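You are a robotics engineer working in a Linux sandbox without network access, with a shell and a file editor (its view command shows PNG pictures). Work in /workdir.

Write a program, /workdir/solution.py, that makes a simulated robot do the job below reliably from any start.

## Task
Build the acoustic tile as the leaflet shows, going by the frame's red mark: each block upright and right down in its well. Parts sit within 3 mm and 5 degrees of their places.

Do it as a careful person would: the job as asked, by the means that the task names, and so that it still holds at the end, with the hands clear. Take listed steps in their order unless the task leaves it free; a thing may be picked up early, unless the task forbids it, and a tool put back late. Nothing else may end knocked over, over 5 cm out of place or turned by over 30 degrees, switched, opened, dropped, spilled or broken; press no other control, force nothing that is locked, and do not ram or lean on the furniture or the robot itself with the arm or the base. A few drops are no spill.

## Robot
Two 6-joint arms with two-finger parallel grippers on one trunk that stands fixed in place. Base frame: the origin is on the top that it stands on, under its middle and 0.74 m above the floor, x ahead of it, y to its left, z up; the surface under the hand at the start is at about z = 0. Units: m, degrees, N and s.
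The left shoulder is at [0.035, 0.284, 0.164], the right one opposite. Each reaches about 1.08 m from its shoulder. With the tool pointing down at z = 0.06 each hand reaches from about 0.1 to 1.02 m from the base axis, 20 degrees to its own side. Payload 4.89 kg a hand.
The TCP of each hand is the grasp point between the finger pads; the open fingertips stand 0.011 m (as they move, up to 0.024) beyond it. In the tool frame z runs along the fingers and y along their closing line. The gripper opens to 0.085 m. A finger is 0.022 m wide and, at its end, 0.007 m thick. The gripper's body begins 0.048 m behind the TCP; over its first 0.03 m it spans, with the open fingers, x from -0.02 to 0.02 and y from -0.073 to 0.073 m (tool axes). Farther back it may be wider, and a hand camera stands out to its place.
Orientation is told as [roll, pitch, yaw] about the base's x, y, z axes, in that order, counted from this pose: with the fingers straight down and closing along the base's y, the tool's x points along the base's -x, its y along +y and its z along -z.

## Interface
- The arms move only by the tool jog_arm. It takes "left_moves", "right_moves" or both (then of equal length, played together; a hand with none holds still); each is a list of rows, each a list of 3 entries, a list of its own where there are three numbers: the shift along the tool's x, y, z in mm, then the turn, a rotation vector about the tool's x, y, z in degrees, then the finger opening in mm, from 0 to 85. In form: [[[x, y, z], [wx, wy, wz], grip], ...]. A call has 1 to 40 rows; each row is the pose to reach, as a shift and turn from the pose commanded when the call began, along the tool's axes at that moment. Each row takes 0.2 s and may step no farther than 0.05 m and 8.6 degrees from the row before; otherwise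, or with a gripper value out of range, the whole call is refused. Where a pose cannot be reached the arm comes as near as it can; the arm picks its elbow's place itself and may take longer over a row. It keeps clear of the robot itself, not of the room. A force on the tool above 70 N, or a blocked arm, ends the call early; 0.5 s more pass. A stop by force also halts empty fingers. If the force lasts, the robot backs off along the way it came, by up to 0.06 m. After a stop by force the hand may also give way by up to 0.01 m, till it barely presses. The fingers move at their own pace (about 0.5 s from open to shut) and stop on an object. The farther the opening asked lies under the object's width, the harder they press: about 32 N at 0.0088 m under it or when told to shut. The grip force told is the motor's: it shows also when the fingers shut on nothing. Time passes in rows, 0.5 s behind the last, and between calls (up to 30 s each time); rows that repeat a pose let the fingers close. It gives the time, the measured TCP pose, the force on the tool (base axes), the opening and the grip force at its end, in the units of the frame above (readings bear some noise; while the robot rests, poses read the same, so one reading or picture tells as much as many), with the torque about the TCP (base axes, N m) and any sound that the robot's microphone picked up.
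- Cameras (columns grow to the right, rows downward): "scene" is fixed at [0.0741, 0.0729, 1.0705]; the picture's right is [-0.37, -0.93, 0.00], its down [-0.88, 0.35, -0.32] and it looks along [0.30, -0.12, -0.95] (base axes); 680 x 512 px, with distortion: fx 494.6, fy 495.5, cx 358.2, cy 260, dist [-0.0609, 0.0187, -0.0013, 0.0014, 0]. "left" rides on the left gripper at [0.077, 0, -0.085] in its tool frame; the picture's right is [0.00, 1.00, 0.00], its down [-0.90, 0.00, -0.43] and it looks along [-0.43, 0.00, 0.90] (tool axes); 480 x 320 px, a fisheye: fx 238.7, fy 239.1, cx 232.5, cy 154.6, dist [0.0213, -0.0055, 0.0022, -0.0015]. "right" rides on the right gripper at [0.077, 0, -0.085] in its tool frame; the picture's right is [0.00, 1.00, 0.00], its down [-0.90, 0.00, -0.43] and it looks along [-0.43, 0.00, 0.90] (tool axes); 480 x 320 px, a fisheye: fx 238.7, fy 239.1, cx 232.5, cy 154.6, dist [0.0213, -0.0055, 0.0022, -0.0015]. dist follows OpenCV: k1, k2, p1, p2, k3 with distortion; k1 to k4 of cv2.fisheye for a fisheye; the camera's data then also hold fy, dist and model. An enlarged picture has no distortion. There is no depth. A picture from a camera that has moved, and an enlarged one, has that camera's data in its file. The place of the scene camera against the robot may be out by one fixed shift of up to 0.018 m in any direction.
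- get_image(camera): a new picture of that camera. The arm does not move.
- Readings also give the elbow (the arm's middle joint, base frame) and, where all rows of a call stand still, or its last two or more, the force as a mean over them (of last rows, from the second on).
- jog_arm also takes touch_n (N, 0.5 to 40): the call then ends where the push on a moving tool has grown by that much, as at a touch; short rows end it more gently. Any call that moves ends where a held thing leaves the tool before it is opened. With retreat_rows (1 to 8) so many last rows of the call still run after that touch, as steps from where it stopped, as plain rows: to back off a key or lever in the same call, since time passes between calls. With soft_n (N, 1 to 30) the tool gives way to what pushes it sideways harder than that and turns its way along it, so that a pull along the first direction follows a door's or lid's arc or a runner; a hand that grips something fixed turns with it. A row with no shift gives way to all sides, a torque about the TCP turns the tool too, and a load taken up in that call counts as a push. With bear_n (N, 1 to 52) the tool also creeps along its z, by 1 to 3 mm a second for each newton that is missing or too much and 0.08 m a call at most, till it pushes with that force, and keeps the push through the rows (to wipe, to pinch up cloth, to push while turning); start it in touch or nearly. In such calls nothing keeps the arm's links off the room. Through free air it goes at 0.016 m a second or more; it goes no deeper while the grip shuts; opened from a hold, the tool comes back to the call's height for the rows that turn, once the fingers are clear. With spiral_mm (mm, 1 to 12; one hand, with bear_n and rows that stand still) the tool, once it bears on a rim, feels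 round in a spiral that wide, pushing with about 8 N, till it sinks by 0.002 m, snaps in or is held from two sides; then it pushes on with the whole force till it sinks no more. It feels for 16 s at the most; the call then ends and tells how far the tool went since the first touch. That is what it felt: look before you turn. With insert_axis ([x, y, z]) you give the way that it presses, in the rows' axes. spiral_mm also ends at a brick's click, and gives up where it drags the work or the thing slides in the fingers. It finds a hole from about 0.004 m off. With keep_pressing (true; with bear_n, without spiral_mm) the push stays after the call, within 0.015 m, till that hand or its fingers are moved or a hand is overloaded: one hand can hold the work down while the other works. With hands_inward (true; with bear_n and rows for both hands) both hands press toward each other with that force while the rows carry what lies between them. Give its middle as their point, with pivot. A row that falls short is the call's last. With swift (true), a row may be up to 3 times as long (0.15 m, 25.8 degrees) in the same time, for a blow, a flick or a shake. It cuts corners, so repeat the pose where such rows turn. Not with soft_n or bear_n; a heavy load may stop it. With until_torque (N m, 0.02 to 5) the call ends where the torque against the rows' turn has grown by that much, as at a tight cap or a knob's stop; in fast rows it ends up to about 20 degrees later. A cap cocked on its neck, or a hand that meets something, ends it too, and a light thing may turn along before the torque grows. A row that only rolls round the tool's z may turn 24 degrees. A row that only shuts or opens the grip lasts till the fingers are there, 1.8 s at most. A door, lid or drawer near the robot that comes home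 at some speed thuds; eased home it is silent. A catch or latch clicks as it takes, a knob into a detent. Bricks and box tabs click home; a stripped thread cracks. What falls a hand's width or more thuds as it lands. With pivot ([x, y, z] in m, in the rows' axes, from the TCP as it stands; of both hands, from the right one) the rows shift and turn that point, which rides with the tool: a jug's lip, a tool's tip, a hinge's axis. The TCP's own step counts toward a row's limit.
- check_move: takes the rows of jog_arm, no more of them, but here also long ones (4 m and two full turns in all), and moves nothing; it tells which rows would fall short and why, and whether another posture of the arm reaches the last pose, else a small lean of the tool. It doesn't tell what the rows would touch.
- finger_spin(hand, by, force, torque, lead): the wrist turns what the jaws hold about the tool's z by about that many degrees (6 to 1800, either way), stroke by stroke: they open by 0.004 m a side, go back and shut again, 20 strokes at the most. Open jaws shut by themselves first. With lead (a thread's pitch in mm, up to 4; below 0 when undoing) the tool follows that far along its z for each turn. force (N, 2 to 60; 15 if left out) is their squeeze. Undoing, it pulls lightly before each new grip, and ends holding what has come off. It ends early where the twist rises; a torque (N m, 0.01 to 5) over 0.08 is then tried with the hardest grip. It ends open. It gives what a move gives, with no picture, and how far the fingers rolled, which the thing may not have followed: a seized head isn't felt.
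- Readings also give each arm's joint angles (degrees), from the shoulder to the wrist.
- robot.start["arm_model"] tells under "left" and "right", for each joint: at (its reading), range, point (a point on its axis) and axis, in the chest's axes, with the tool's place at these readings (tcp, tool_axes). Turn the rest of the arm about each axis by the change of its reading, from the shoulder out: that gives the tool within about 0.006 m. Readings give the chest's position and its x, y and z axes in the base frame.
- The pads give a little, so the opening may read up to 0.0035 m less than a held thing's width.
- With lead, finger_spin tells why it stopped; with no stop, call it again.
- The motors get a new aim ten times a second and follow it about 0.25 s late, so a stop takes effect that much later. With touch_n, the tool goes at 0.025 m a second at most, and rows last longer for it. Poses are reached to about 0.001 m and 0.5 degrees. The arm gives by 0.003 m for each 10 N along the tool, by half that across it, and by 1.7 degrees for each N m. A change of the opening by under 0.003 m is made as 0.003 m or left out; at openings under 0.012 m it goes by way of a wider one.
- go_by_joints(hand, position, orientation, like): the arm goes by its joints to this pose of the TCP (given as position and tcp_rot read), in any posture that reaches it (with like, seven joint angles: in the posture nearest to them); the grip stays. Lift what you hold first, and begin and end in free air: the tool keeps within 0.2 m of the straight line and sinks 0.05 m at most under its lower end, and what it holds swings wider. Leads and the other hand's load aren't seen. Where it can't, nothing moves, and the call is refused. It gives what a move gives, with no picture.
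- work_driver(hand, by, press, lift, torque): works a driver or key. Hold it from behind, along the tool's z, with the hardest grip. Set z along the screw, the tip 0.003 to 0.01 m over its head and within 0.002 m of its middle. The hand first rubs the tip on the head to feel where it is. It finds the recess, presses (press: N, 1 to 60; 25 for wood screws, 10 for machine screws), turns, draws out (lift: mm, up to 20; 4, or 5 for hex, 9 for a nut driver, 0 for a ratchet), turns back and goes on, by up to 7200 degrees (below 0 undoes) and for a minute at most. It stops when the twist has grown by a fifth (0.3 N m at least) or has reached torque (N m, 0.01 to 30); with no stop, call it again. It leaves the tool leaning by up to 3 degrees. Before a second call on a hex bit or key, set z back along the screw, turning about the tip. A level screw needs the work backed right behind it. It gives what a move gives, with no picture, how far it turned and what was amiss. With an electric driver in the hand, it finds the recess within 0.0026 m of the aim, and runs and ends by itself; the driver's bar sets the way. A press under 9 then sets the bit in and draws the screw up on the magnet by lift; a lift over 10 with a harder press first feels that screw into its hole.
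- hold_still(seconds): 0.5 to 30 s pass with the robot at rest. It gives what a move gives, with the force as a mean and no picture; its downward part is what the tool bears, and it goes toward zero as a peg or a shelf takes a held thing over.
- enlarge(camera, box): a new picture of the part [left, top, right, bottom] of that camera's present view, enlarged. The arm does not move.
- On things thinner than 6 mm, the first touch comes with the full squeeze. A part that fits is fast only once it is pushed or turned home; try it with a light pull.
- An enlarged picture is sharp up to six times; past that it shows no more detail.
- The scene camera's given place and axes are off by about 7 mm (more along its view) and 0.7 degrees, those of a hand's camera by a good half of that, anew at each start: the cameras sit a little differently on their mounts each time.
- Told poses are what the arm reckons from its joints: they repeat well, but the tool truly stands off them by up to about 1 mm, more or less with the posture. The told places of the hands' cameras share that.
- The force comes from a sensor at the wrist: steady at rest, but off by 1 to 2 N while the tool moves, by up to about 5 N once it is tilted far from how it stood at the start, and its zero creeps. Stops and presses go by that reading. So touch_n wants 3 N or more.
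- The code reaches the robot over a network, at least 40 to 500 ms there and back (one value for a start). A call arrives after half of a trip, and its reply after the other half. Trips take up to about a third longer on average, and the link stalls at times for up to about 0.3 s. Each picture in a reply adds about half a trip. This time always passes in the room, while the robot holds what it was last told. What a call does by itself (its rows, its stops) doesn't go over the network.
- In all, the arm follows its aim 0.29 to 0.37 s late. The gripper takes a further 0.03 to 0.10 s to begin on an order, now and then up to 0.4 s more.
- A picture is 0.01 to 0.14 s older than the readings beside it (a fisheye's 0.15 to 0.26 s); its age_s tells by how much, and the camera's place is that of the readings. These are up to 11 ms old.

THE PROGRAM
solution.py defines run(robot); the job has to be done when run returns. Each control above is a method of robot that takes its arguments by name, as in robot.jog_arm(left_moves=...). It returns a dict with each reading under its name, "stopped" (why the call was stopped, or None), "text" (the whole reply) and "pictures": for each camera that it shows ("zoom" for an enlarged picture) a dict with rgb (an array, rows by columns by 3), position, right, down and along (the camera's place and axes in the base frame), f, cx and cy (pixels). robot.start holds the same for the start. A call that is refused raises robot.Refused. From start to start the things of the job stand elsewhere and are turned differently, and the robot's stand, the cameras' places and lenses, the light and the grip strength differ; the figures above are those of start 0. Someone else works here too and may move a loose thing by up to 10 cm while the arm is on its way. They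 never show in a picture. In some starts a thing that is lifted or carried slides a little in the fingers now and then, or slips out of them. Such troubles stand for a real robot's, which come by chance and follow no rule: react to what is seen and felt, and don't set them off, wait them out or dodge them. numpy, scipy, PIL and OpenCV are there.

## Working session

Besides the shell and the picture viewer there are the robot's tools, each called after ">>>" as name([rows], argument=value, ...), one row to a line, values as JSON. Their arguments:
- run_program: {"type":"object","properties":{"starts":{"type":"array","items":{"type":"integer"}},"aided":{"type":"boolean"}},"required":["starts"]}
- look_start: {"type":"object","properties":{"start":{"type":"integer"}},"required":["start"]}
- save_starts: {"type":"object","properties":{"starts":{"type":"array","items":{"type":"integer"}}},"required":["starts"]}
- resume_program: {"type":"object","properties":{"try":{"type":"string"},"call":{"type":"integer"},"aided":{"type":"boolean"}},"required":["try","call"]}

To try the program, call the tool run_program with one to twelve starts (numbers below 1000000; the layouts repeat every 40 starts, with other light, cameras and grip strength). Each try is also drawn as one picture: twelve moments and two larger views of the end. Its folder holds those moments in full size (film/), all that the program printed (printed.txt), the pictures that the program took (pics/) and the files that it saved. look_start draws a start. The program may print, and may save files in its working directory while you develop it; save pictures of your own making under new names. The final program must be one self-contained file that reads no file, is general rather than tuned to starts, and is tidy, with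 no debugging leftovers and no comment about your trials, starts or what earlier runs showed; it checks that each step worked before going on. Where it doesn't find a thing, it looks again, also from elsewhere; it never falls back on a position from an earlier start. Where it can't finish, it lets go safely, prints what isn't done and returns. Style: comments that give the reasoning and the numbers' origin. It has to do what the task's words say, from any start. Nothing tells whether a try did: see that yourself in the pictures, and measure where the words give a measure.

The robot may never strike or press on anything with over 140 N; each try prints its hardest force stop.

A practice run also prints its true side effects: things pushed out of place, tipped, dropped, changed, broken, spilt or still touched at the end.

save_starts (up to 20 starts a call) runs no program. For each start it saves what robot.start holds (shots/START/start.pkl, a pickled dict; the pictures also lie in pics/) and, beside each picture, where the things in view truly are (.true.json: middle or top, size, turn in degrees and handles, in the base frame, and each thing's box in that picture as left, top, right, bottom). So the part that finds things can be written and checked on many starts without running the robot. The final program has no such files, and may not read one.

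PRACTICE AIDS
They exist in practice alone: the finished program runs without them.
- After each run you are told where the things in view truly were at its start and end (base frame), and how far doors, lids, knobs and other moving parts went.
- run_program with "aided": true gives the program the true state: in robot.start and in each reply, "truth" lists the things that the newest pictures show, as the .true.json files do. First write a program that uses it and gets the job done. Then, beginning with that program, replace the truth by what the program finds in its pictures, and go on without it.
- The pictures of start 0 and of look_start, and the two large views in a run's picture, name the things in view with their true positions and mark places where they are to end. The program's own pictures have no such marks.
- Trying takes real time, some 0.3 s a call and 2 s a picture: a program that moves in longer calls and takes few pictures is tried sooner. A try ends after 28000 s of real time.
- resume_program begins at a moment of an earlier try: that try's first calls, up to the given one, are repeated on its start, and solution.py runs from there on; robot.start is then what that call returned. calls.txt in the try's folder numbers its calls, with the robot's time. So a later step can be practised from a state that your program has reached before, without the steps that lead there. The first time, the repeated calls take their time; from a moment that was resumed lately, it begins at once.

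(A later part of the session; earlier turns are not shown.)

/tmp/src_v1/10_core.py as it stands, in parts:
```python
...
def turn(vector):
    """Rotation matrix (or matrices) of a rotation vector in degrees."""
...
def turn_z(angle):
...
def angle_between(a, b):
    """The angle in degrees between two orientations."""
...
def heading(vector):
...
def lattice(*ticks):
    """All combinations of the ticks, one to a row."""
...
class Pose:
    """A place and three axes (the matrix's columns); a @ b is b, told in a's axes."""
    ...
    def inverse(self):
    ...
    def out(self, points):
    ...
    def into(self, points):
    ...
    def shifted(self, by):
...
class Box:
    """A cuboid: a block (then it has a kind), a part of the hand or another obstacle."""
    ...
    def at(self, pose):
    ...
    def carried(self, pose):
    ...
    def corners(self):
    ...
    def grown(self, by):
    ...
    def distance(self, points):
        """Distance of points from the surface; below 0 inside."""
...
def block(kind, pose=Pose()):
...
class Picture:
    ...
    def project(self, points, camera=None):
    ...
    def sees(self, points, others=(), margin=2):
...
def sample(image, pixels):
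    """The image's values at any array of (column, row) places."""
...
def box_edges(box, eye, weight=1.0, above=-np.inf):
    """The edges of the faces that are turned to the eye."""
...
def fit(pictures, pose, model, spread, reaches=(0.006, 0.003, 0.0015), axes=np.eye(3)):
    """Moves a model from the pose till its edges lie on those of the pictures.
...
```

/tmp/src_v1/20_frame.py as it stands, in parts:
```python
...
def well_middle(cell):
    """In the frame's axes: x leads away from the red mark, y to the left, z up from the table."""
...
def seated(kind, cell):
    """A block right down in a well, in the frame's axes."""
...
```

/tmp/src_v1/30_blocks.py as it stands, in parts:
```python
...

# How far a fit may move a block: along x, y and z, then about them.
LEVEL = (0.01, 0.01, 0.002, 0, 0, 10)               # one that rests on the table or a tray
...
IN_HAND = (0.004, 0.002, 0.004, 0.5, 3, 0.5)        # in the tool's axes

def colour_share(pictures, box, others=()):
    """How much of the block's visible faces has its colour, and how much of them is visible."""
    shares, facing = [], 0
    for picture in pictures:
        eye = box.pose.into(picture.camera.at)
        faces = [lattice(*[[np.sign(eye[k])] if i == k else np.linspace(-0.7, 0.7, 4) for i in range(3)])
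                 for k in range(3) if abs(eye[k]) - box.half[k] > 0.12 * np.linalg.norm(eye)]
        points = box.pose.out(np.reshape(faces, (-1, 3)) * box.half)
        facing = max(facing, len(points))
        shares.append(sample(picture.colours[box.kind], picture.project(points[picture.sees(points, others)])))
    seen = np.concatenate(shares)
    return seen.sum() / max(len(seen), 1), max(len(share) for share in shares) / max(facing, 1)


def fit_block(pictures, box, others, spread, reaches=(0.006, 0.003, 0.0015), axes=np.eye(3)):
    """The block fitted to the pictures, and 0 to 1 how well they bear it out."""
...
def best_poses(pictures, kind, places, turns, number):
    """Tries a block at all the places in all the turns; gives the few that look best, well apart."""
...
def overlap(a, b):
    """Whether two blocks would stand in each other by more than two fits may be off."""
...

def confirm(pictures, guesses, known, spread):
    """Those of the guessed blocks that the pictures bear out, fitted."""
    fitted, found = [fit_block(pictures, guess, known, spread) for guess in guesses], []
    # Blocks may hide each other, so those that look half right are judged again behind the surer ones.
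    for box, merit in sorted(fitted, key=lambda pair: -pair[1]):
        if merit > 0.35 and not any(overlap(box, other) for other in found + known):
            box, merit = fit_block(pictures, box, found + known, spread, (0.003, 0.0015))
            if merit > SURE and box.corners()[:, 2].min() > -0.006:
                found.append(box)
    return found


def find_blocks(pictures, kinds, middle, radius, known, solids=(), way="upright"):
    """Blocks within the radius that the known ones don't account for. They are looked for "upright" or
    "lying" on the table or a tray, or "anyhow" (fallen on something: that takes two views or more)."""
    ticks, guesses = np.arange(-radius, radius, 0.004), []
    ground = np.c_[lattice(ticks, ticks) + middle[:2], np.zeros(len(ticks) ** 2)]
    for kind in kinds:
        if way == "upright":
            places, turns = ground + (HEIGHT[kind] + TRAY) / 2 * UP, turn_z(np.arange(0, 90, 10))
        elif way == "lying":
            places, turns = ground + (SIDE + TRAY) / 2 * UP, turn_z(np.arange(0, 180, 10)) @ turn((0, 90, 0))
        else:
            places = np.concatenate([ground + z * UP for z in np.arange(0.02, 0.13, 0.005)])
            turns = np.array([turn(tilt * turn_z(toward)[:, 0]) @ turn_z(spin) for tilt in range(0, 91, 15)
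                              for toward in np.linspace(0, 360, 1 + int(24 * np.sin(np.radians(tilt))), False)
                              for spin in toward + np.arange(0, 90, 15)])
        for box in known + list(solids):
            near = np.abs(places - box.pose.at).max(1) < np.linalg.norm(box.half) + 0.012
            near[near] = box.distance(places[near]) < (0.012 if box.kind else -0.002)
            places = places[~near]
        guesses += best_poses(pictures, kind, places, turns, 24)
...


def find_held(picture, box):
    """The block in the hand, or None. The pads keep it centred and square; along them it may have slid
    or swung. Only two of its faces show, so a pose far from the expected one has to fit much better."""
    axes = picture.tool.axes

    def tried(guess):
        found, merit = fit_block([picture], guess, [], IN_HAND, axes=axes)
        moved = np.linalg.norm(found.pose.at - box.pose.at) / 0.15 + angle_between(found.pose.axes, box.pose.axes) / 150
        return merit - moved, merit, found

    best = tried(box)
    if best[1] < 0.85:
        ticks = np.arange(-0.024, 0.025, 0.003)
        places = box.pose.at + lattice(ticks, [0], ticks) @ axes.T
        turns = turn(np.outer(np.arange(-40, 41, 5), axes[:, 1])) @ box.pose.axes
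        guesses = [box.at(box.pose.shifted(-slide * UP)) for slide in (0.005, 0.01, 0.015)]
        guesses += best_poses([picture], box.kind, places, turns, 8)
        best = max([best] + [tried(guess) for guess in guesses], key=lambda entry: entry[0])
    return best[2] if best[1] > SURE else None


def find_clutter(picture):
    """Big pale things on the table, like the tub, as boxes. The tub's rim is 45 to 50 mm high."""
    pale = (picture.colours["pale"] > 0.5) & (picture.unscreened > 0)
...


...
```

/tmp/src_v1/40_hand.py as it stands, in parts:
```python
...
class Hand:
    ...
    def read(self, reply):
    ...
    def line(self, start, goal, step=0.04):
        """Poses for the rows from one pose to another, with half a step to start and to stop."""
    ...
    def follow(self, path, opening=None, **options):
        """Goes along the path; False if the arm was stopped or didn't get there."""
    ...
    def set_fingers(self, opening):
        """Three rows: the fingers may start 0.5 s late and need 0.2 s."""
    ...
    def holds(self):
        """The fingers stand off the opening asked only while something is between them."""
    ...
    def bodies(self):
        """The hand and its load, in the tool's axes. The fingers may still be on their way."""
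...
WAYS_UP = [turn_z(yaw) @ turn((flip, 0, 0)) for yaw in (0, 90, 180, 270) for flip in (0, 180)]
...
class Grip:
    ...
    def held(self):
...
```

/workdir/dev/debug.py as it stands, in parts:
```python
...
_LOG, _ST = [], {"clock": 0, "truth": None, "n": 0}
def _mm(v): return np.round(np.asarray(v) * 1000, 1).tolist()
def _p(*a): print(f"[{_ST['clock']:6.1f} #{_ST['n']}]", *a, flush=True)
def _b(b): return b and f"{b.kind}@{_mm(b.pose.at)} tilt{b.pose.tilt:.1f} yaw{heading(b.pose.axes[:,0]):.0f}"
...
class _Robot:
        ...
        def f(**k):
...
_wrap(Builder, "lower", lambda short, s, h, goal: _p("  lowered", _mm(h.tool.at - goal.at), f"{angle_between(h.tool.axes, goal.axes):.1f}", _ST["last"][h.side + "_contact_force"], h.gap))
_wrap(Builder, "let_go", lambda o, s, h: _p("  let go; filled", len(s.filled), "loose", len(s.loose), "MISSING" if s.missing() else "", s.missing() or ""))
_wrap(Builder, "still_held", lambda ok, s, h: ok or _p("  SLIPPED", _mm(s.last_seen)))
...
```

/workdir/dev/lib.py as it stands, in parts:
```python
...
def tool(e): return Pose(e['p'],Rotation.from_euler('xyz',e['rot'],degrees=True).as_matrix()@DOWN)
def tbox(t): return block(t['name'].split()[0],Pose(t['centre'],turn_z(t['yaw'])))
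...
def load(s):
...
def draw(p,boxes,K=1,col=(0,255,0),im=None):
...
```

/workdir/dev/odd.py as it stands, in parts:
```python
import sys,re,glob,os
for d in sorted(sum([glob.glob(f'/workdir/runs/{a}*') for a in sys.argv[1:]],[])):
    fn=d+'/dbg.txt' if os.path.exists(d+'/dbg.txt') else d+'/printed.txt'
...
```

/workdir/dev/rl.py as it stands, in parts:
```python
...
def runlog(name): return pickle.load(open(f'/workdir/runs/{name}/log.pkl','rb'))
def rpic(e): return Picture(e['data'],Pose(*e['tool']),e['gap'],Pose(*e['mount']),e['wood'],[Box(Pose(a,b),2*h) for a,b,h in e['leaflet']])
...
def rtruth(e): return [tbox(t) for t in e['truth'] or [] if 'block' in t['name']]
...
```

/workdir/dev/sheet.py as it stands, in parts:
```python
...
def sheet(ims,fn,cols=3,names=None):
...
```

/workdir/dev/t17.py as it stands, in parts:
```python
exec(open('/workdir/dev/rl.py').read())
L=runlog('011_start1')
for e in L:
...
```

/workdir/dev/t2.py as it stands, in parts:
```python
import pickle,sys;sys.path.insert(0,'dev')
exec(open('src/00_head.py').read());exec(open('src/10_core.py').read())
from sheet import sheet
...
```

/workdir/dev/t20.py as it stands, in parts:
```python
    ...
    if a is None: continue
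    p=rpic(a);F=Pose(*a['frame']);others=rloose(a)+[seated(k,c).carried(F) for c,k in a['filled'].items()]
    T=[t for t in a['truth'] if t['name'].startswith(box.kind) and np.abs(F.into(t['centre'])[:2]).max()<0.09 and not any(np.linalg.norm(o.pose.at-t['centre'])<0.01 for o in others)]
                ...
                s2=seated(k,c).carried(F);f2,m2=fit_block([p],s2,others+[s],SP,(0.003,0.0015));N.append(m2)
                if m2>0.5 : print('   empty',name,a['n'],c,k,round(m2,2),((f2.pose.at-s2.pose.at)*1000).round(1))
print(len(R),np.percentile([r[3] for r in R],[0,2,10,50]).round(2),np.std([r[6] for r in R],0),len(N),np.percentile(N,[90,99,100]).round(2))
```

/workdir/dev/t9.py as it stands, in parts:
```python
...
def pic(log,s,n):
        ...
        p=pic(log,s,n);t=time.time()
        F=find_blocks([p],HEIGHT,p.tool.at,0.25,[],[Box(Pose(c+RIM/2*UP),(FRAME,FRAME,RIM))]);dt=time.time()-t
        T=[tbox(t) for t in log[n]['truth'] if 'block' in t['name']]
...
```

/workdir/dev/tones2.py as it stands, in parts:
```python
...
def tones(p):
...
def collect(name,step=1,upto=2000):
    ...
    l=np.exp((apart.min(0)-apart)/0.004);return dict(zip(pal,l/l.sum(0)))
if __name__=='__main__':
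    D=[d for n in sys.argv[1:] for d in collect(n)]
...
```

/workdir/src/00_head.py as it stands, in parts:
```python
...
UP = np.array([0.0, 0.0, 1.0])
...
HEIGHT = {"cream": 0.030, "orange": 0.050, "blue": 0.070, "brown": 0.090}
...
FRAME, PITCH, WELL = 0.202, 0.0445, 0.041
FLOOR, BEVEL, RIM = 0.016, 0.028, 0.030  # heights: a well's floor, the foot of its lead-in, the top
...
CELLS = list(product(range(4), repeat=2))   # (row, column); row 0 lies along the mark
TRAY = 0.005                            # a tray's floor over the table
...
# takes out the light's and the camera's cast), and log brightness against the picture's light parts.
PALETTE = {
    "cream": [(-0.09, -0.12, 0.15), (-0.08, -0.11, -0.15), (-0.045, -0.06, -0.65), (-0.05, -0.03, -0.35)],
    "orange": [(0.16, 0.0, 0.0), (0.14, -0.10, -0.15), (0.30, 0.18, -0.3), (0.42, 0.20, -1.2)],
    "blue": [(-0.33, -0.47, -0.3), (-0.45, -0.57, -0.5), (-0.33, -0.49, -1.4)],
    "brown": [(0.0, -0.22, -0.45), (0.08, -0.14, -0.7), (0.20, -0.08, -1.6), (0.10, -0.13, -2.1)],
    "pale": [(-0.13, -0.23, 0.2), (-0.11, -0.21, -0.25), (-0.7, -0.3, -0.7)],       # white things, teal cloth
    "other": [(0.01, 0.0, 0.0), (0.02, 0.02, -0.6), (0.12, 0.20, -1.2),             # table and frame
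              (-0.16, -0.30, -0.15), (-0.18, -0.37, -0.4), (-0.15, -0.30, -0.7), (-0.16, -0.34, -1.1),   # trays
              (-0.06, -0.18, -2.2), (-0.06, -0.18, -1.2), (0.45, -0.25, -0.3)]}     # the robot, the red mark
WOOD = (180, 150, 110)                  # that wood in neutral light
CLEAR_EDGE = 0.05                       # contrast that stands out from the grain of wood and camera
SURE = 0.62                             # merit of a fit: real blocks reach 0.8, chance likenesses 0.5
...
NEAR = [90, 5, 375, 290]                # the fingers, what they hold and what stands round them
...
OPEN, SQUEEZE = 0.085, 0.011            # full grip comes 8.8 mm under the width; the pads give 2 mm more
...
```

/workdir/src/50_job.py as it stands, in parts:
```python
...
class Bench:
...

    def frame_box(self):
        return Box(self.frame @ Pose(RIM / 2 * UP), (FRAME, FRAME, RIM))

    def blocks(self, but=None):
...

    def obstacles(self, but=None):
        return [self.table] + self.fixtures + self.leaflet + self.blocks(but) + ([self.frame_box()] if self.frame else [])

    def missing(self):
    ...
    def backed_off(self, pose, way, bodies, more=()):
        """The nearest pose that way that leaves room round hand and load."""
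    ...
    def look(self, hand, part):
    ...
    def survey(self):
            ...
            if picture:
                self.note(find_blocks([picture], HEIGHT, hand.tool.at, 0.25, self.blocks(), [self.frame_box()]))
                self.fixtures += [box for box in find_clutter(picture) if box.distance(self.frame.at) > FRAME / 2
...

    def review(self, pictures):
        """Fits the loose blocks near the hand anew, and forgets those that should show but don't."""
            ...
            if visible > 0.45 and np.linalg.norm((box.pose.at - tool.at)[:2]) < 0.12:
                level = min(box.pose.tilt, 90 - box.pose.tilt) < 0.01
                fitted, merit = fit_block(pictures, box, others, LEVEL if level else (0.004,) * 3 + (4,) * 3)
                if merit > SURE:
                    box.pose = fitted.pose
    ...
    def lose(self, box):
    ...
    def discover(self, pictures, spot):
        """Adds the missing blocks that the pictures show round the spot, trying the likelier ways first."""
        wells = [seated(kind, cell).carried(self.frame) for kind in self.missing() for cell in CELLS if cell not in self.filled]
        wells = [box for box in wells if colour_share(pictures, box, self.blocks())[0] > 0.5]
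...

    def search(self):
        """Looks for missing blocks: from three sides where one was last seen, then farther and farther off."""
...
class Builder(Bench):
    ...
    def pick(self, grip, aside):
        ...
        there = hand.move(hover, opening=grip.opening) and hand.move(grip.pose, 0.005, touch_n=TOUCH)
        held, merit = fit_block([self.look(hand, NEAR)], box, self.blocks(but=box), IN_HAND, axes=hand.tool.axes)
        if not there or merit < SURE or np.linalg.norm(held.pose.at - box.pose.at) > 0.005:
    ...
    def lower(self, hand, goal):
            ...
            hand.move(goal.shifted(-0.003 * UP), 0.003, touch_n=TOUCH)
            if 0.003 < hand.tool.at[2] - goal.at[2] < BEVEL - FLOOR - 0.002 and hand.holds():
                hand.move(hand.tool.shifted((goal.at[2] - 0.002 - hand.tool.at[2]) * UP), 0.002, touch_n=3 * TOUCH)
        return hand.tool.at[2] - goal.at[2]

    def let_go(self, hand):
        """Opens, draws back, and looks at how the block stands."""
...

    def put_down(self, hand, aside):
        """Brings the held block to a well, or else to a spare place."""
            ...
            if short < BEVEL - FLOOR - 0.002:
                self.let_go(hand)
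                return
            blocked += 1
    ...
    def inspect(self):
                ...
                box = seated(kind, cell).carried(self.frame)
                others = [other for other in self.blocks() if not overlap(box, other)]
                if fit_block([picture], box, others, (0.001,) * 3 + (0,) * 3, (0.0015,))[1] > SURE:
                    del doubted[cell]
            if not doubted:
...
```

View /tmp/a.png

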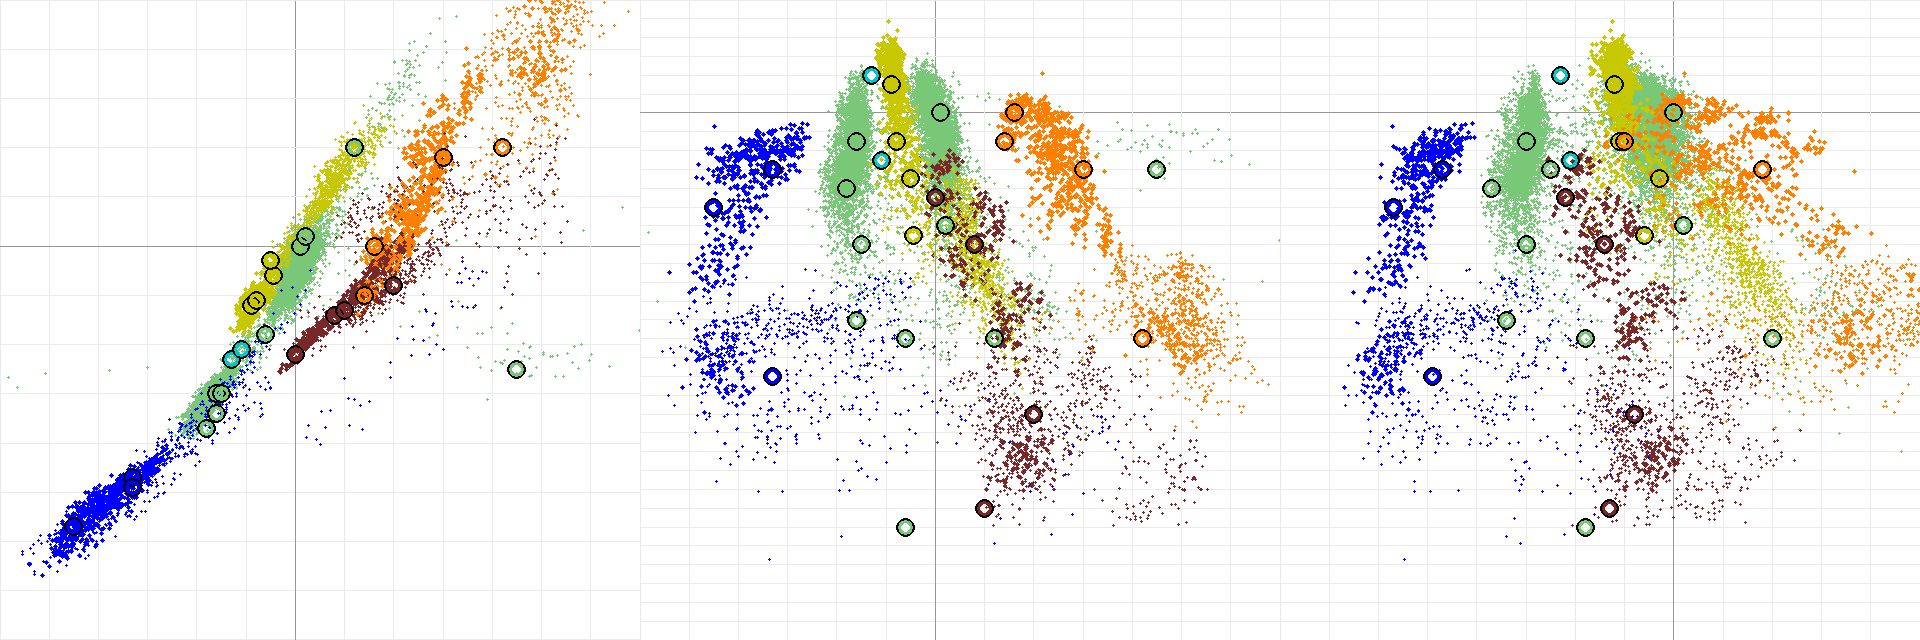

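```bash
cd /workdir && cat > dev/pal.py <<'EOF'
exec(open('/workdir/dev/tones2.py').read().split("if __name__")[0])
from scipy.cluster.vq import kmeans2
from scipy.optimize import minimize
names=['011_start1']+[d.split('/')[-1] for a in sys.argv[1:] for d in sorted(glob.glob(f'/workdir/runs/{a}*'))]
D=[d for n in names for d in collect(n)]
# well floors
fn='/tmp/floors.pkl'
if os.path.exists(fn): FL=pickle.load(open(fn,'rb'))
else:
    FL=[]
    for n in names:
        for e in runlog(n)[8:60:2]:
            p=rpic(e);T=tones(p);B=[b.grown(0.004) for b in rtruth(e)];F=Pose(*e['frame'])
            g=F.out([well_middle(c)+FLOOR*UP for c in CELLS]);FL+=list(sample(T,p.project(g[p.sees(g,B)])))
    pickle.dump(FL,open(fn,'wb'))
G={(k,f):np.array([d[2] for d in D if d[0]==k and d[1]==f]) for k in list(HEIGHT)+['other'] for f in ('top','side','bg')}
G={k:v for k,v in G.items() if len(v)};G['other','floor']=np.array(FL)
W=np.array([1,1,1/7])
for key,k in ((('cream','top'),4),(('orange','top'),3),(('orange','side'),2),(('blue','top'),2),(('blue','side'),4),(('brown','top'),3),(('brown','side'),4),(('other','bg'),8),(('other','floor'),3)):
    c,l=kmeans2(G[key]*W,k,minit='++',seed=1,iter=30);print(key,[(tuple((x/W).round(2).tolist()),int((l==i).sum())) for i,x in enumerate(c)])
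def ratio(t,pal,s=0.004):
    apart=np.array([np.min([(t[:,0]-a)**2+(t[:,1]-b)**2+((t[:,2]-c)/7)**2 for a,b,c in sh],0) for sh in pal.values()])
    return dict(zip(pal,np.exp((apart.min(0)-apart)/s)))
def report(pal,f):
    for key,t in G.items(): c=f(t,pal);print('  ',key,{n:round(float(v.mean()),2) for n,v in c.items() if v.mean()>0.015})
if __name__=='__main__': report(PALETTE,classify)
EOF
python3 dev/pal.py 012
```

```text
('cream', 'top') [((-0.09, -0.12, 0.25), 530), ((-0.07, -0.1, 0.07), 325), ((-0.05, -0.04, -0.3), 82), ((-0.09, -0.13, -0.23), 77)]
('orange', 'top') [((0.2, 0.01, -0.14), 370), ((0.28, 0.17, -0.3), 352), ((0.45, 0.36, -1.0), 123)]
('orange', 'side') [((0.43, 0.26, -1.12), 315), ((0.53, 0.49, -1.05), 370)]
('blue', 'top') [((-0.44, -0.57, -0.83), 236), ((-0.35, -0.49, -0.25), 339)]
('blue', 'side') [((-0.26, -0.43, -1.24), 188), ((0.27, -0.16, -1.79), 37), ((-0.11, -0.29, -1.29), 165), ((-0.42, -0.56, -1.31), 286)]
('brown', 'top') [((0.14, -0.09, -0.92), 176), ((0.04, -0.18, -0.52), 180), ((0.18, -0.03, -1.75), 81)]
('brown', 'side') [((0.13, -0.12, -1.67), 266), ((0.29, 0.11, -1.43), 113), ((0.21, -0.01, -1.65), 233), ((0.46, 0.1, -1.91), 105)]
('other', 'bg') [((0.02, -0.02, -0.14), 3039), ((0.2, 0.3, -1.02), 124), ((-0.01, -0.08, 0.0), 2688), ((0.46, -0.2, -0.22), 55), ((-0.19, -0.32, -0.39), 1823), ((-0.08, -0.19, -0.6), 212), ((-0.16, -0.29, -0.09), 2706), ((0.06, 0.04, -0.64), 403)]
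('other', 'floor') [((0.06, 0.08, -0.61), 37), ((0.01, -0.01, -0.15), 482), ((-0.02, -0.06, -0.08), 440)]
   ('cream', 'top') {'cream': 0.91, 'pale': 0.06, 'other': 0.03}
   ('cream', 'side') {'cream': 0.08, 'other': 0.91}
   ('orange', 'top') {'orange': 1.0}
   ('orange', 'side') {'orange': 0.98, 'brown': 0.02}
   ('blue', 'top') {'blue': 0.99}
   ('blue', 'side') {'blue': 0.59, 'brown': 0.06, 'other': 0.34}
   ('brown', 'top') {'orange': 0.09, 'brown': 0.89}
   ('brown', 'side') {'orange': 0.23, 'brown': 0.66, 'other': 0.11}
   ('other', 'bg') {'cream': 0.21, 'pale': 0.07, 'other': 0.69}
   ('other', 'floor') {'cream': 0.39, 'other': 0.6}
```

```bash
cd /workdir && cat > dev/pal2.py <<'EOF'
exec(open('/workdir/dev/pal.py').read().split("for key,k in")[0])
exec("def ratio"+open('/workdir/dev/pal.py').read().split("def ratio")[1].split("if __name__")[0])
P0={"cream":[(-0.09,-0.12,0.2),(-0.09,-0.13,-0.2),(-0.05,-0.04,-0.35)],
 "orange":[(0.16,-0.04,-0.1),(0.28,0.17,-0.3),(0.45,0.33,-1.05)],
 "blue":[(-0.35,-0.49,-0.25),(-0.43,-0.56,-1.1),(-0.26,-0.43,-1.25),(-0.11,-0.29,-1.4)],
 "brown":[(0.02,-0.2,-0.5),(0.14,-0.09,-0.92),(0.13,-0.12,-1.8),(0.27,0.04,-1.6),(0.45,0.1,-1.9)],
 "pale":PALETTE["pale"],
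 "other":[(0.02,-0.01,-0.15),(-0.015,-0.08,0.0),(0.05,0.05,-0.6),(0.17,0.25,-1.1),(-0.16,-0.29,-0.1),(-0.19,-0.33,-0.5),(-0.06,-0.18,-2.2),(-0.06,-0.18,-1.0),(0.45,-0.22,-0.3)]}
keys=list(P0);lab=np.concatenate([[i]*len(P0[k]) for i,k in enumerate(keys)]);X0=np.concatenate([P0[k] for k in keys])*W
rng=np.random.default_rng(0)
sets=[(keys.index(k),(t[rng.choice(len(t),1200)]*W+rng.normal(0,0.012,(1200,3))),w) for (k,f),t in G.items() for w in [{('cream','side'):0,('other','bg'):2,('other','floor'):0.7,('cream','top'):1.6}.get((k,f),1)] if w]
def loss(x):
    C=x.reshape(-1,3);tot=0;g=np.zeros_like(C)
    for i,t,w in sets:
        diff=t[:,None]-C;d=(diff**2).sum(2)
        idx=np.stack([np.flatnonzero(lab==j)[d[:,lab==j].argmin(1)] for j in range(len(keys))],1);a=np.take_along_axis(d,idx,1)
        l=np.exp((a.min(1,keepdims=True)-a)/0.004);p=l/l.sum(1,keepdims=True);q=p[:,i]
        tot+=-w*np.log(q+0.1).mean()
        da=w*(q/(q+0.1))[:,None]*(np.eye(len(keys))[i]-p)/0.004/len(t)
        np.add.at(g,idx,da[...,None]*-2*np.take_along_axis(diff,idx[...,None],1))
    reg=np.where(lab==4,500,12)[:,None]
    return tot+(reg*(C-X0)**2).sum(),(g+2*reg*(C-X0)).ravel()
r=minimize(loss,X0.ravel(),jac=True,method='L-BFGS-B');C=(r.x.reshape(-1,3)/W)
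P={k:[(round(a,2),round(b,2),round(round(c*20)/20,2)) for a,b,c in C[lab==i].tolist()] for i,k in enumerate(keys)}
for k in P: print(k,P[k])
report(P0,classify);print();report(P,classify)
EOF
python3 dev/pal2.py 012
```

```text
cream [(-0.1, -0.13, 0.2), (-0.11, -0.13, -0.2), (-0.1, -0.05, -0.45)]
orange [(0.18, -0.04, 0.0), (0.29, 0.15, -0.35), (0.45, 0.31, -1.05)]
blue [(-0.35, -0.49, -0.25), (-0.43, -0.56, -1.1), (-0.25, -0.42, -1.25), (-0.1, -0.28, -1.35)]
brown [(0.03, -0.21, -0.55), (0.13, -0.09, -0.95), (0.13, -0.12, -1.8), (0.24, 0.06, -1.6), (0.45, 0.1, -2.05)]
pale [(-0.13, -0.23, 0.2), (-0.11, -0.21, -0.25), (-0.7, -0.3, -0.7)]
other [(0.02, -0.01, -0.15), (0.02, -0.07, 0.0), (0.03, 0.04, -0.5), (0.16, 0.26, -1.1), (-0.15, -0.28, -0.05), (-0.19, -0.31, -0.3), (-0.06, -0.18, -2.25), (-0.08, -0.16, -1.0), (0.45, -0.22, -0.3)]
   ('cream', 'top') {'cream': 0.75, 'pale': 0.05, 'other': 0.19}
   ('cream', 'side') {'cream': 0.08, 'other': 0.92}
   ('orange', 'top') {'orange': 0.98, 'brown': 0.02}
   ('orange', 'side') {'orange': 0.91, 'brown': 0.09}
   ('blue', 'top') {'blue': 0.99}
   ('blue', 'side') {'blue': 0.84, 'brown': 0.06, 'other': 0.09}
   ('brown', 'top') {'orange': 0.03, 'brown': 0.93, 'other': 0.03}
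   ('brown', 'side') {'brown': 0.93, 'other': 0.06}
   ('other', 'bg') {'cream': 0.13, 'pale': 0.07, 'other': 0.78}
   ('other', 'floor') {'cream': 0.3, 'other': 0.7}

   ('cream', 'top') {'cream': 0.85, 'pale': 0.06, 'other': 0.1}
   ('cream', 'side') {'cream': 0.05, 'other': 0.95}
   ('orange', 'top') {'orange': 0.98}
   ('orange', 'side') {'orange': 0.93, 'brown': 0.07}
   ('blue', 'top') {'blue': 1.0}
   ('blue', 'side') {'blue': 0.88, 'brown': 0.06, 'other': 0.06}
   ('brown', 'top') {'brown': 0.95, 'other': 0.03}
   ('brown', 'side') {'orange': 0.02, 'brown': 0.96, 'other': 0.03}
   ('other', 'bg') {'cream': 0.05, 'pale': 0.07, 'other': 0.87}
   ('other', 'floor') {'cream': 0.09, 'other': 0.9}
```

```bash
cd /workdir && cp -r src /tmp/src_v2 && python3 - <<'EOF'
import re
def sub(fn,a,b):
    s=open(fn).read();assert s.count(a)==1,(fn,a,s.count(a));open(fn,'w').write(s.replace(a,b))
def between(fn,a,b,new):
    s=open(fn).read();i=s.index(a);j=s.index(b,i);open(fn,'w').write(s[:i]+new+s[j:])
H='src/00_head.py';J='src/50_job.py';B='src/30_blocks.py'
between(H,'PALETTE = {','WOOD = ','''PALETTE = {
    "cream": [(-0.10, -0.13, 0.2), (-0.11, -0.13, -0.2), (-0.10, -0.05, -0.45)],
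    "orange": [(0.18, -0.04, 0.0), (0.29, 0.15, -0.35), (0.45, 0.31, -1.05)],
    "blue": [(-0.35, -0.49, -0.25), (-0.43, -0.56, -1.1), (-0.25, -0.42, -1.25), (-0.10, -0.28, -1.35)],
    "brown": [(0.03, -0.21, -0.55), (0.13, -0.09, -0.95), (0.13, -0.12, -1.8), (0.24, 0.06, -1.6), (0.45, 0.10, -2.05)],
    "pale": [(-0.13, -0.23, 0.2), (-0.11, -0.21, -0.25), (-0.7, -0.3, -0.7)],       # white things, teal cloth
    "other": [(0.02, -0.07, 0.0), (0.02, -0.01, -0.15), (0.03, 0.04, -0.5), (0.16, 0.26, -1.1),     # table and frame
              (-0.15, -0.28, -0.05), (-0.19, -0.31, -0.3),                          # trays
              (-0.08, -0.16, -1.0), (-0.06, -0.18, -2.25), (0.45, -0.22, -0.3)]}    # the robot, the red mark
''')
between(B,'# How far a fit may','def colour_share','''# How far a fit may move a block: along x, y and z, then about them. All pieces of an edge share its
# error, so these are a third of what is really to be expected.
LEVEL = (0.01, 0.01, 0.0007, 0, 0, 10)              # one that rests on the table or a tray
ANYHOW = (0.01, 0.01, 0.01, 15, 15, 15)             # one that has fallen on something
IN_WELL = (0.001, 0.001, 0.0004, 0, 0, 1)
GRIPPED = (0.0004, 0.002, 0.002, 0.3, 0.7, 0.3)     # y: the closing line, z: the plumb line
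SLID = (0.0015, 0.002, 0.004, 0.3, 2, 0.3)


''')
between(B,'def confirm(','def find_blocks','''def refit(pictures, box, others):
    """A resting block fitted anew, and the fit's merit. One that was level is still."""
    level = min(box.pose.tilt, 90 - box.pose.tilt) < 0.01
    return fit_block(pictures, box, others, LEVEL if level else (0.003,) * 3 + (3,) * 3)


def sits(pictures, seat, others):
    """Whether a block is seen right down in its well. A well has 1 mm of play, so a block stays up only
    if it is wedged askew, and then its top stands 4 mm or more to one side."""
    box, merit = fit_block(pictures, seat, others, IN_WELL, (0.003, 0.0015))
    return merit > SURE and np.linalg.norm(box.pose.at - seat.pose.at) < 0.002


def confirm(pictures, guesses, known, spread):
    """Those of the guessed blocks that the pictures bear out, fitted."""
    fitted, found = [fit_block(pictures, guess, known, spread) for guess in guesses], []
    # Blocks may hide each other, so those that look half right are judged again behind the surer ones.
    for box, merit in sorted(fitted, key=lambda pair: -pair[1]):
        if merit > 0.35 and not any(overlap(box, other) for other in found + known):
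            box, merit = fit_block(pictures, box, found + known, spread, (0.003, 0.0015))
            if merit > SURE and box.corners()[:, 2].min() > -0.006:
                found.append(box)
    return found


''')
sub(B,'middle, radius, known, solids=(), way="upright"):\n    """Blocks within the radius that the known ones don\'t account for.','middle, radius, known, way="upright"):\n    """Blocks within the radius, where no known box stands.')
sub(B,'for box in known + list(solids):','for box in known:')
sub(B,'< (0.012 if box.kind else -0.002)','< 0.012')
between(B,'def find_held','def find_clutter','''def find_held(picture, box):
    """The block in the hand, or None. The pads keep it centred and square; along them it may have slid
    or swung. Only one or two of its faces show, so another pose than the expected one has to fit better."""
    across = picture.tool.axes[:, 1]
    axes = np.column_stack([np.cross(across, UP), across, UP])

    def tried(guess, spread):
        found, merit = fit_block([picture], guess, [], spread, axes=axes)
        moved = np.linalg.norm(found.pose.at - box.pose.at) / 0.15 + angle_between(found.pose.axes, box.pose.axes) / 100
        return merit - moved, merit, found

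    best = tried(box, GRIPPED)
    if best[1] < 0.85 or np.linalg.norm(best[2].pose.at - box.pose.at) > 0.002:
        ticks = np.arange(-0.033, 0.034, 0.003)
        turns = turn(np.outer(np.arange(-40, 41, 5), across)) @ box.pose.axes
        guesses = [box.at(box.pose.shifted(-slide * UP)) for slide in np.arange(0.003, 0.03, 0.003)]
        guesses += best_poses([picture], box.kind, box.pose.at + lattice(ticks, [0], ticks) @ axes.T, turns, 8)
        best = max([best] + [tried(guess, SLID) for guess in guesses], key=lambda entry: entry[0])
    return best[2] if best[1] > SURE else None


''')
sub(J,'''    def frame_box(self):
        return Box(self.frame @ Pose(RIM / 2 * UP), (FRAME, FRAME, RIM))
''','''    def frame_box(self, height=RIM):
        return Box(self.frame @ Pose(height / 2 * UP), (FRAME, FRAME, height))
''')
between(J,'''                self.note(find_blocks([picture], HEIGHT''','''    def review''','''                # Neither the frame nor a cream block is clutter, and a corner of the tub is no block.
                clutter = [box for box in find_clutter(picture)
                           if box.distance(self.frame.at) > FRAME / 2 and box.half[:2].min() > 0.04]
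                self.fixtures += clutter
                self.note(find_blocks([picture], HEIGHT, hand.tool.at, 0.25, self.solids() + clutter))

    def note(self, boxes):
        """A block counts as in its well within the task's 3 mm and 5 degrees; a view from above tells
        its height 3 mm worse than that."""
        for box in boxes:
            inside = self.frame.inverse() @ box.pose
            cell = min(CELLS, key=lambda cell: np.linalg.norm(inside.at - well_middle(cell)))
            off = np.abs(inside.at - seated(box.kind, cell).pose.at)
            if (self.pattern[cell] == box.kind and (off < (0.003, 0.003, 0.006)).all()
                    and min(angle_between(inside.axes, way) for way in WAYS_UP) < 5):
                self.filled[cell] = box.kind
            else:
                self.loose.append(box)

''')
sub(J,'''    def obstacles(self, but=None):''','''    def solids(self):
        """Where no further block can be: in the known ones, and under the wells' floor."""
        return self.blocks() + [self.frame_box(FLOOR)]

    def obstacles(self, but=None):''')
sub(J,'''                level = min(box.pose.tilt, 90 - box.pose.tilt) < 0.01
                fitted, merit = fit_block(pictures, box, others, LEVEL if level else (0.004,) * 3 + (4,) * 3)
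''','''                fitted, merit = refit(pictures, box, others + [self.frame_box()])
''')
between(J,'''        wells = [seated(kind, cell)''','''    def search''','''        for kind, cell in product(self.missing(), CELLS):
            seat = seated(kind, cell).carried(self.frame)
            # From straight above, an empty well has the outline of a block and nearly the colour of a cream one.
            aslant = [p for p in pictures if np.linalg.norm((p.camera.at - seat.pose.at)[:2]) > 0.2 * p.camera.at[2]]
            if (aslant and kind in self.missing() and not any(overlap(seat, other) for other in self.blocks())
                    and sits(aslant, seat, self.blocks() + [self.frame_box()])):
                self.note([seat])
        for way in ("upright", "lying", "anyhow")[:len(pictures) + 1]:
            self.note(find_blocks(pictures, self.missing(), spot, 0.16, self.solids(), way))

''')
sub(J,'''fit_block([self.look(hand, NEAR)], box, self.blocks(but=box), IN_HAND, axes=hand.tool.axes)''','''refit([self.look(hand, NEAR)], box, self.blocks(but=box) + [self.frame_box()])''')
sub(J,'''            if 0.003 < hand.tool.at[2] - goal.at[2] < BEVEL - FLOOR - 0.002 and hand.holds():
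''','''            # The lead-in takes a firmer push to draw a block in.
            if 0.003 < hand.tool.at[2] - goal.at[2] < RIM - FLOOR and hand.holds():
''')
between(J,'''    def let_go(self''','''    def put_down''','''    def let_go(self, hand, cell=None):
        """Opens, draws back, and looks whether the block stands as it should; if not, it counts as missing."""
        box, hand.held = hand.held.carried(hand.tool), None
        hand.set_fingers(hand.opening + SQUEEZE + 0.012)
        self.loose.append(box)
        back = self.backed_off(hand.tool, -hand.tool.axes[:, 2], hand.bodies())
        hand.follow(hand.line(hand.tool, back, 0.02) + [back])
        self.lose(box)
        picture = self.look(hand, NEAR)
        if cell is None:
            at = box.pose.at * (1, 1, 0) + (HEIGHT[box.kind] + TRAY) / 2 * UP
            upright = block(box.kind, Pose(at, turn_z(heading(box.pose.axes[:, 0]))))
            self.note(confirm([picture], [upright], self.solids(), LEVEL))
        elif sits([picture], seated(box.kind, cell).carried(self.frame), self.blocks() + [self.frame_box()]):
            self.filled[cell] = box.kind

''')
sub(J,'''                self.let_go(hand)
                return''','''                self.let_go(hand, cell)
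                return''')
sub(J,'''                others = [other for other in self.blocks() if not overlap(box, other)]
                if fit_block([picture], box, others, (0.001,) * 3 + (0,) * 3, (0.0015,))[1] > SURE:
''','''                if sits([picture], box, [other for other in self.blocks() if not overlap(box, other)] + [self.frame_box()]):
''')
D='dev/debug.py'
sub(D,'''def _p(*a): print(f"[{_ST['clock']:6.1f} #{_ST['n']}]", *a, flush=True)''','''_F = open("dbg.txt", "w")
def _p(*a): print(f"[{_ST['clock']:6.1f} #{_ST['n']}]", *a, flush=True, file=_F)''')
sub(D,'lambda o, s, h: _p("  let go;','lambda o, s, h, c=None: _p("  let go;", c, "')
s=open(D).read();s=s.replace('_p("  let go;", c, " filled"','_p("  let go;", c, "filled"');open(D,'w').write(s)
EOF
grep -n "let go" dev/debug.py; grep -n "IN_HAND\|well_of\|solids" src/*.py dev/debug.py
sed -i 's/\[\],\[Box(Pose(c+RIM\/2\*UP),(FRAME,FRAME,RIM))\])/[Box(Pose(c+FLOOR\/2*UP),(FRAME,FRAME,FLOOR))])/' dev/t9.py
sed -i 's/others=rloose(a)+/others=rloose(a)+[Box(F@Pose(RIM\/2*UP),(FRAME,FRAME,RIM))]+/; s/if m2>0.5 :/if m2>0.62 and np.linalg.norm(f2.pose.at-s2.pose.at)<0.002 and np.linalg.norm((p.camera.at-s2.pose.at)[:2])>0.2*p.camera.at[2]:/' dev/t20.py
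python3 dev/t20.py 012 | cut -c1-150 | tail -30 & python3 dev/t9.py | grep -v plan | cut -c1-200 | grep "FALSE\|MISS"; wait
```

```text
69:_wrap(Builder, "let_go", lambda o, s, h, c=None: _p("  let go;", c, "filled", len(s.filled), "loose", len(s.loose), "MISSING" if s.missing() else "", s.missing() or ""))
src/50_job.py:29:    def solids(self):
src/50_job.py:142:                self.note(find_blocks([picture], HEIGHT, hand.tool.at, 0.25, self.solids() + clutter))
src/50_job.py:186:            self.note(find_blocks(pictures, self.missing(), spot, 0.16, self.solids(), way))
src/50_job.py:379:            self.note(confirm([picture], [upright], self.solids(), LEVEL))
start5 88 cream 0.69 col 0.26 [-0.1 -0.3  0. ] 0.1 true [ 0.1 -0.4  0. ] 0
start5 109 cream 0.42 col 0.53 [-1.   0.   0.1] 0.1 true [-0.4 -1.3  6. ] 22
137 [0.42 0.78 0.89 0.95] [0.41131112 0.33120192 0.0943556 ] 4208 [0.04 0.21 0.73]
    right_tray 8 [2.9 1. ] 0.78 FALSE [('blue', array([ 0.572, -0.14 ,  0.037]), np.float64(0.8))]  [] 1.7
    mid 3 [3.4 0.6] 0.94 FALSE [('cream', array([0.552, 0.187, 0.017]), np.float64(0.76)), ('blue', array([0.426, 0.285, 0.038]), np.float64(0.45))]  [] 1.6
    mid 3 [2.8 1.5] 0.94 FALSE [('cream', array([0.555, 0.128, 0.018]), np.float64(0.63))]  [] 1.6
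    left_tray 8 [2.8 1.4] 0.84 FALSE [('cream', array([0.511, 0.124, 0.018]), np.float64(0.67))]  [] 1.3
    mid 5 [2.7 2.3] 0.83 FALSE [('cream', array([0.516, 0.133, 0.017]), np.float64(0.65))]  [] 1.0
    mid 5 [2.8 1. ] 0.79 FALSE [('cream', array([0.504, 0.055, 0.018]), np.float64(0.66)), ('blue', array([0.37 , 0.221, 0.038]), np.float64(0.37))]  [] 1.2
```

```bash
cd /workdir && cat > dev/t21.py <<'EOF'
exec(open('/workdir/dev/t9.py').read().split("for s in S")[0])
ims=[]
for s in S:
    log,c=load(s);n='mid';p=pic(log,s,n)
    K=[Box(Pose(c+FLOOR/2*UP),(FRAME,FRAME,FLOOR))]
    F=find_blocks([p],['blue','brown','orange'],p.tool.at,0.25,K)
    T=[tbox(t) for t in log[n]['truth'] if 'block' in t['name']]
    for f in F:
        d=min(np.linalg.norm(f.pose.at-b.pose.at) if b.kind==f.kind else 1 for b in T)
        if d>0.006:
            o=[x for x in F if x is not f]
            print(s,f.kind,f.pose.at.round(3),d,colour_share([p],f,o),fit([p],f.pose,lambda pose,p:(box_edges(block(f.kind),pose.into(p.camera.at)),o),(1e-4,1e-4,0,0,0,0),(0.0015,))[1:])
            ims.append(draw(p,[f],2))
if ims: sheet(ims,'/tmp/a.png',1)
EOF
python3 dev/t21.py
```

```text
10 blue [0.426 0.285 0.038] 0.02704627043344929 (np.float32(0.7081968), 0.6666666666666666) (np.float64(0.68), 25)
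34 blue [0.37  0.221 0.038] 0.039475114843814 (np.float32(0.65933216), 0.5833333333333334) (np.float64(0.75), 16)
```

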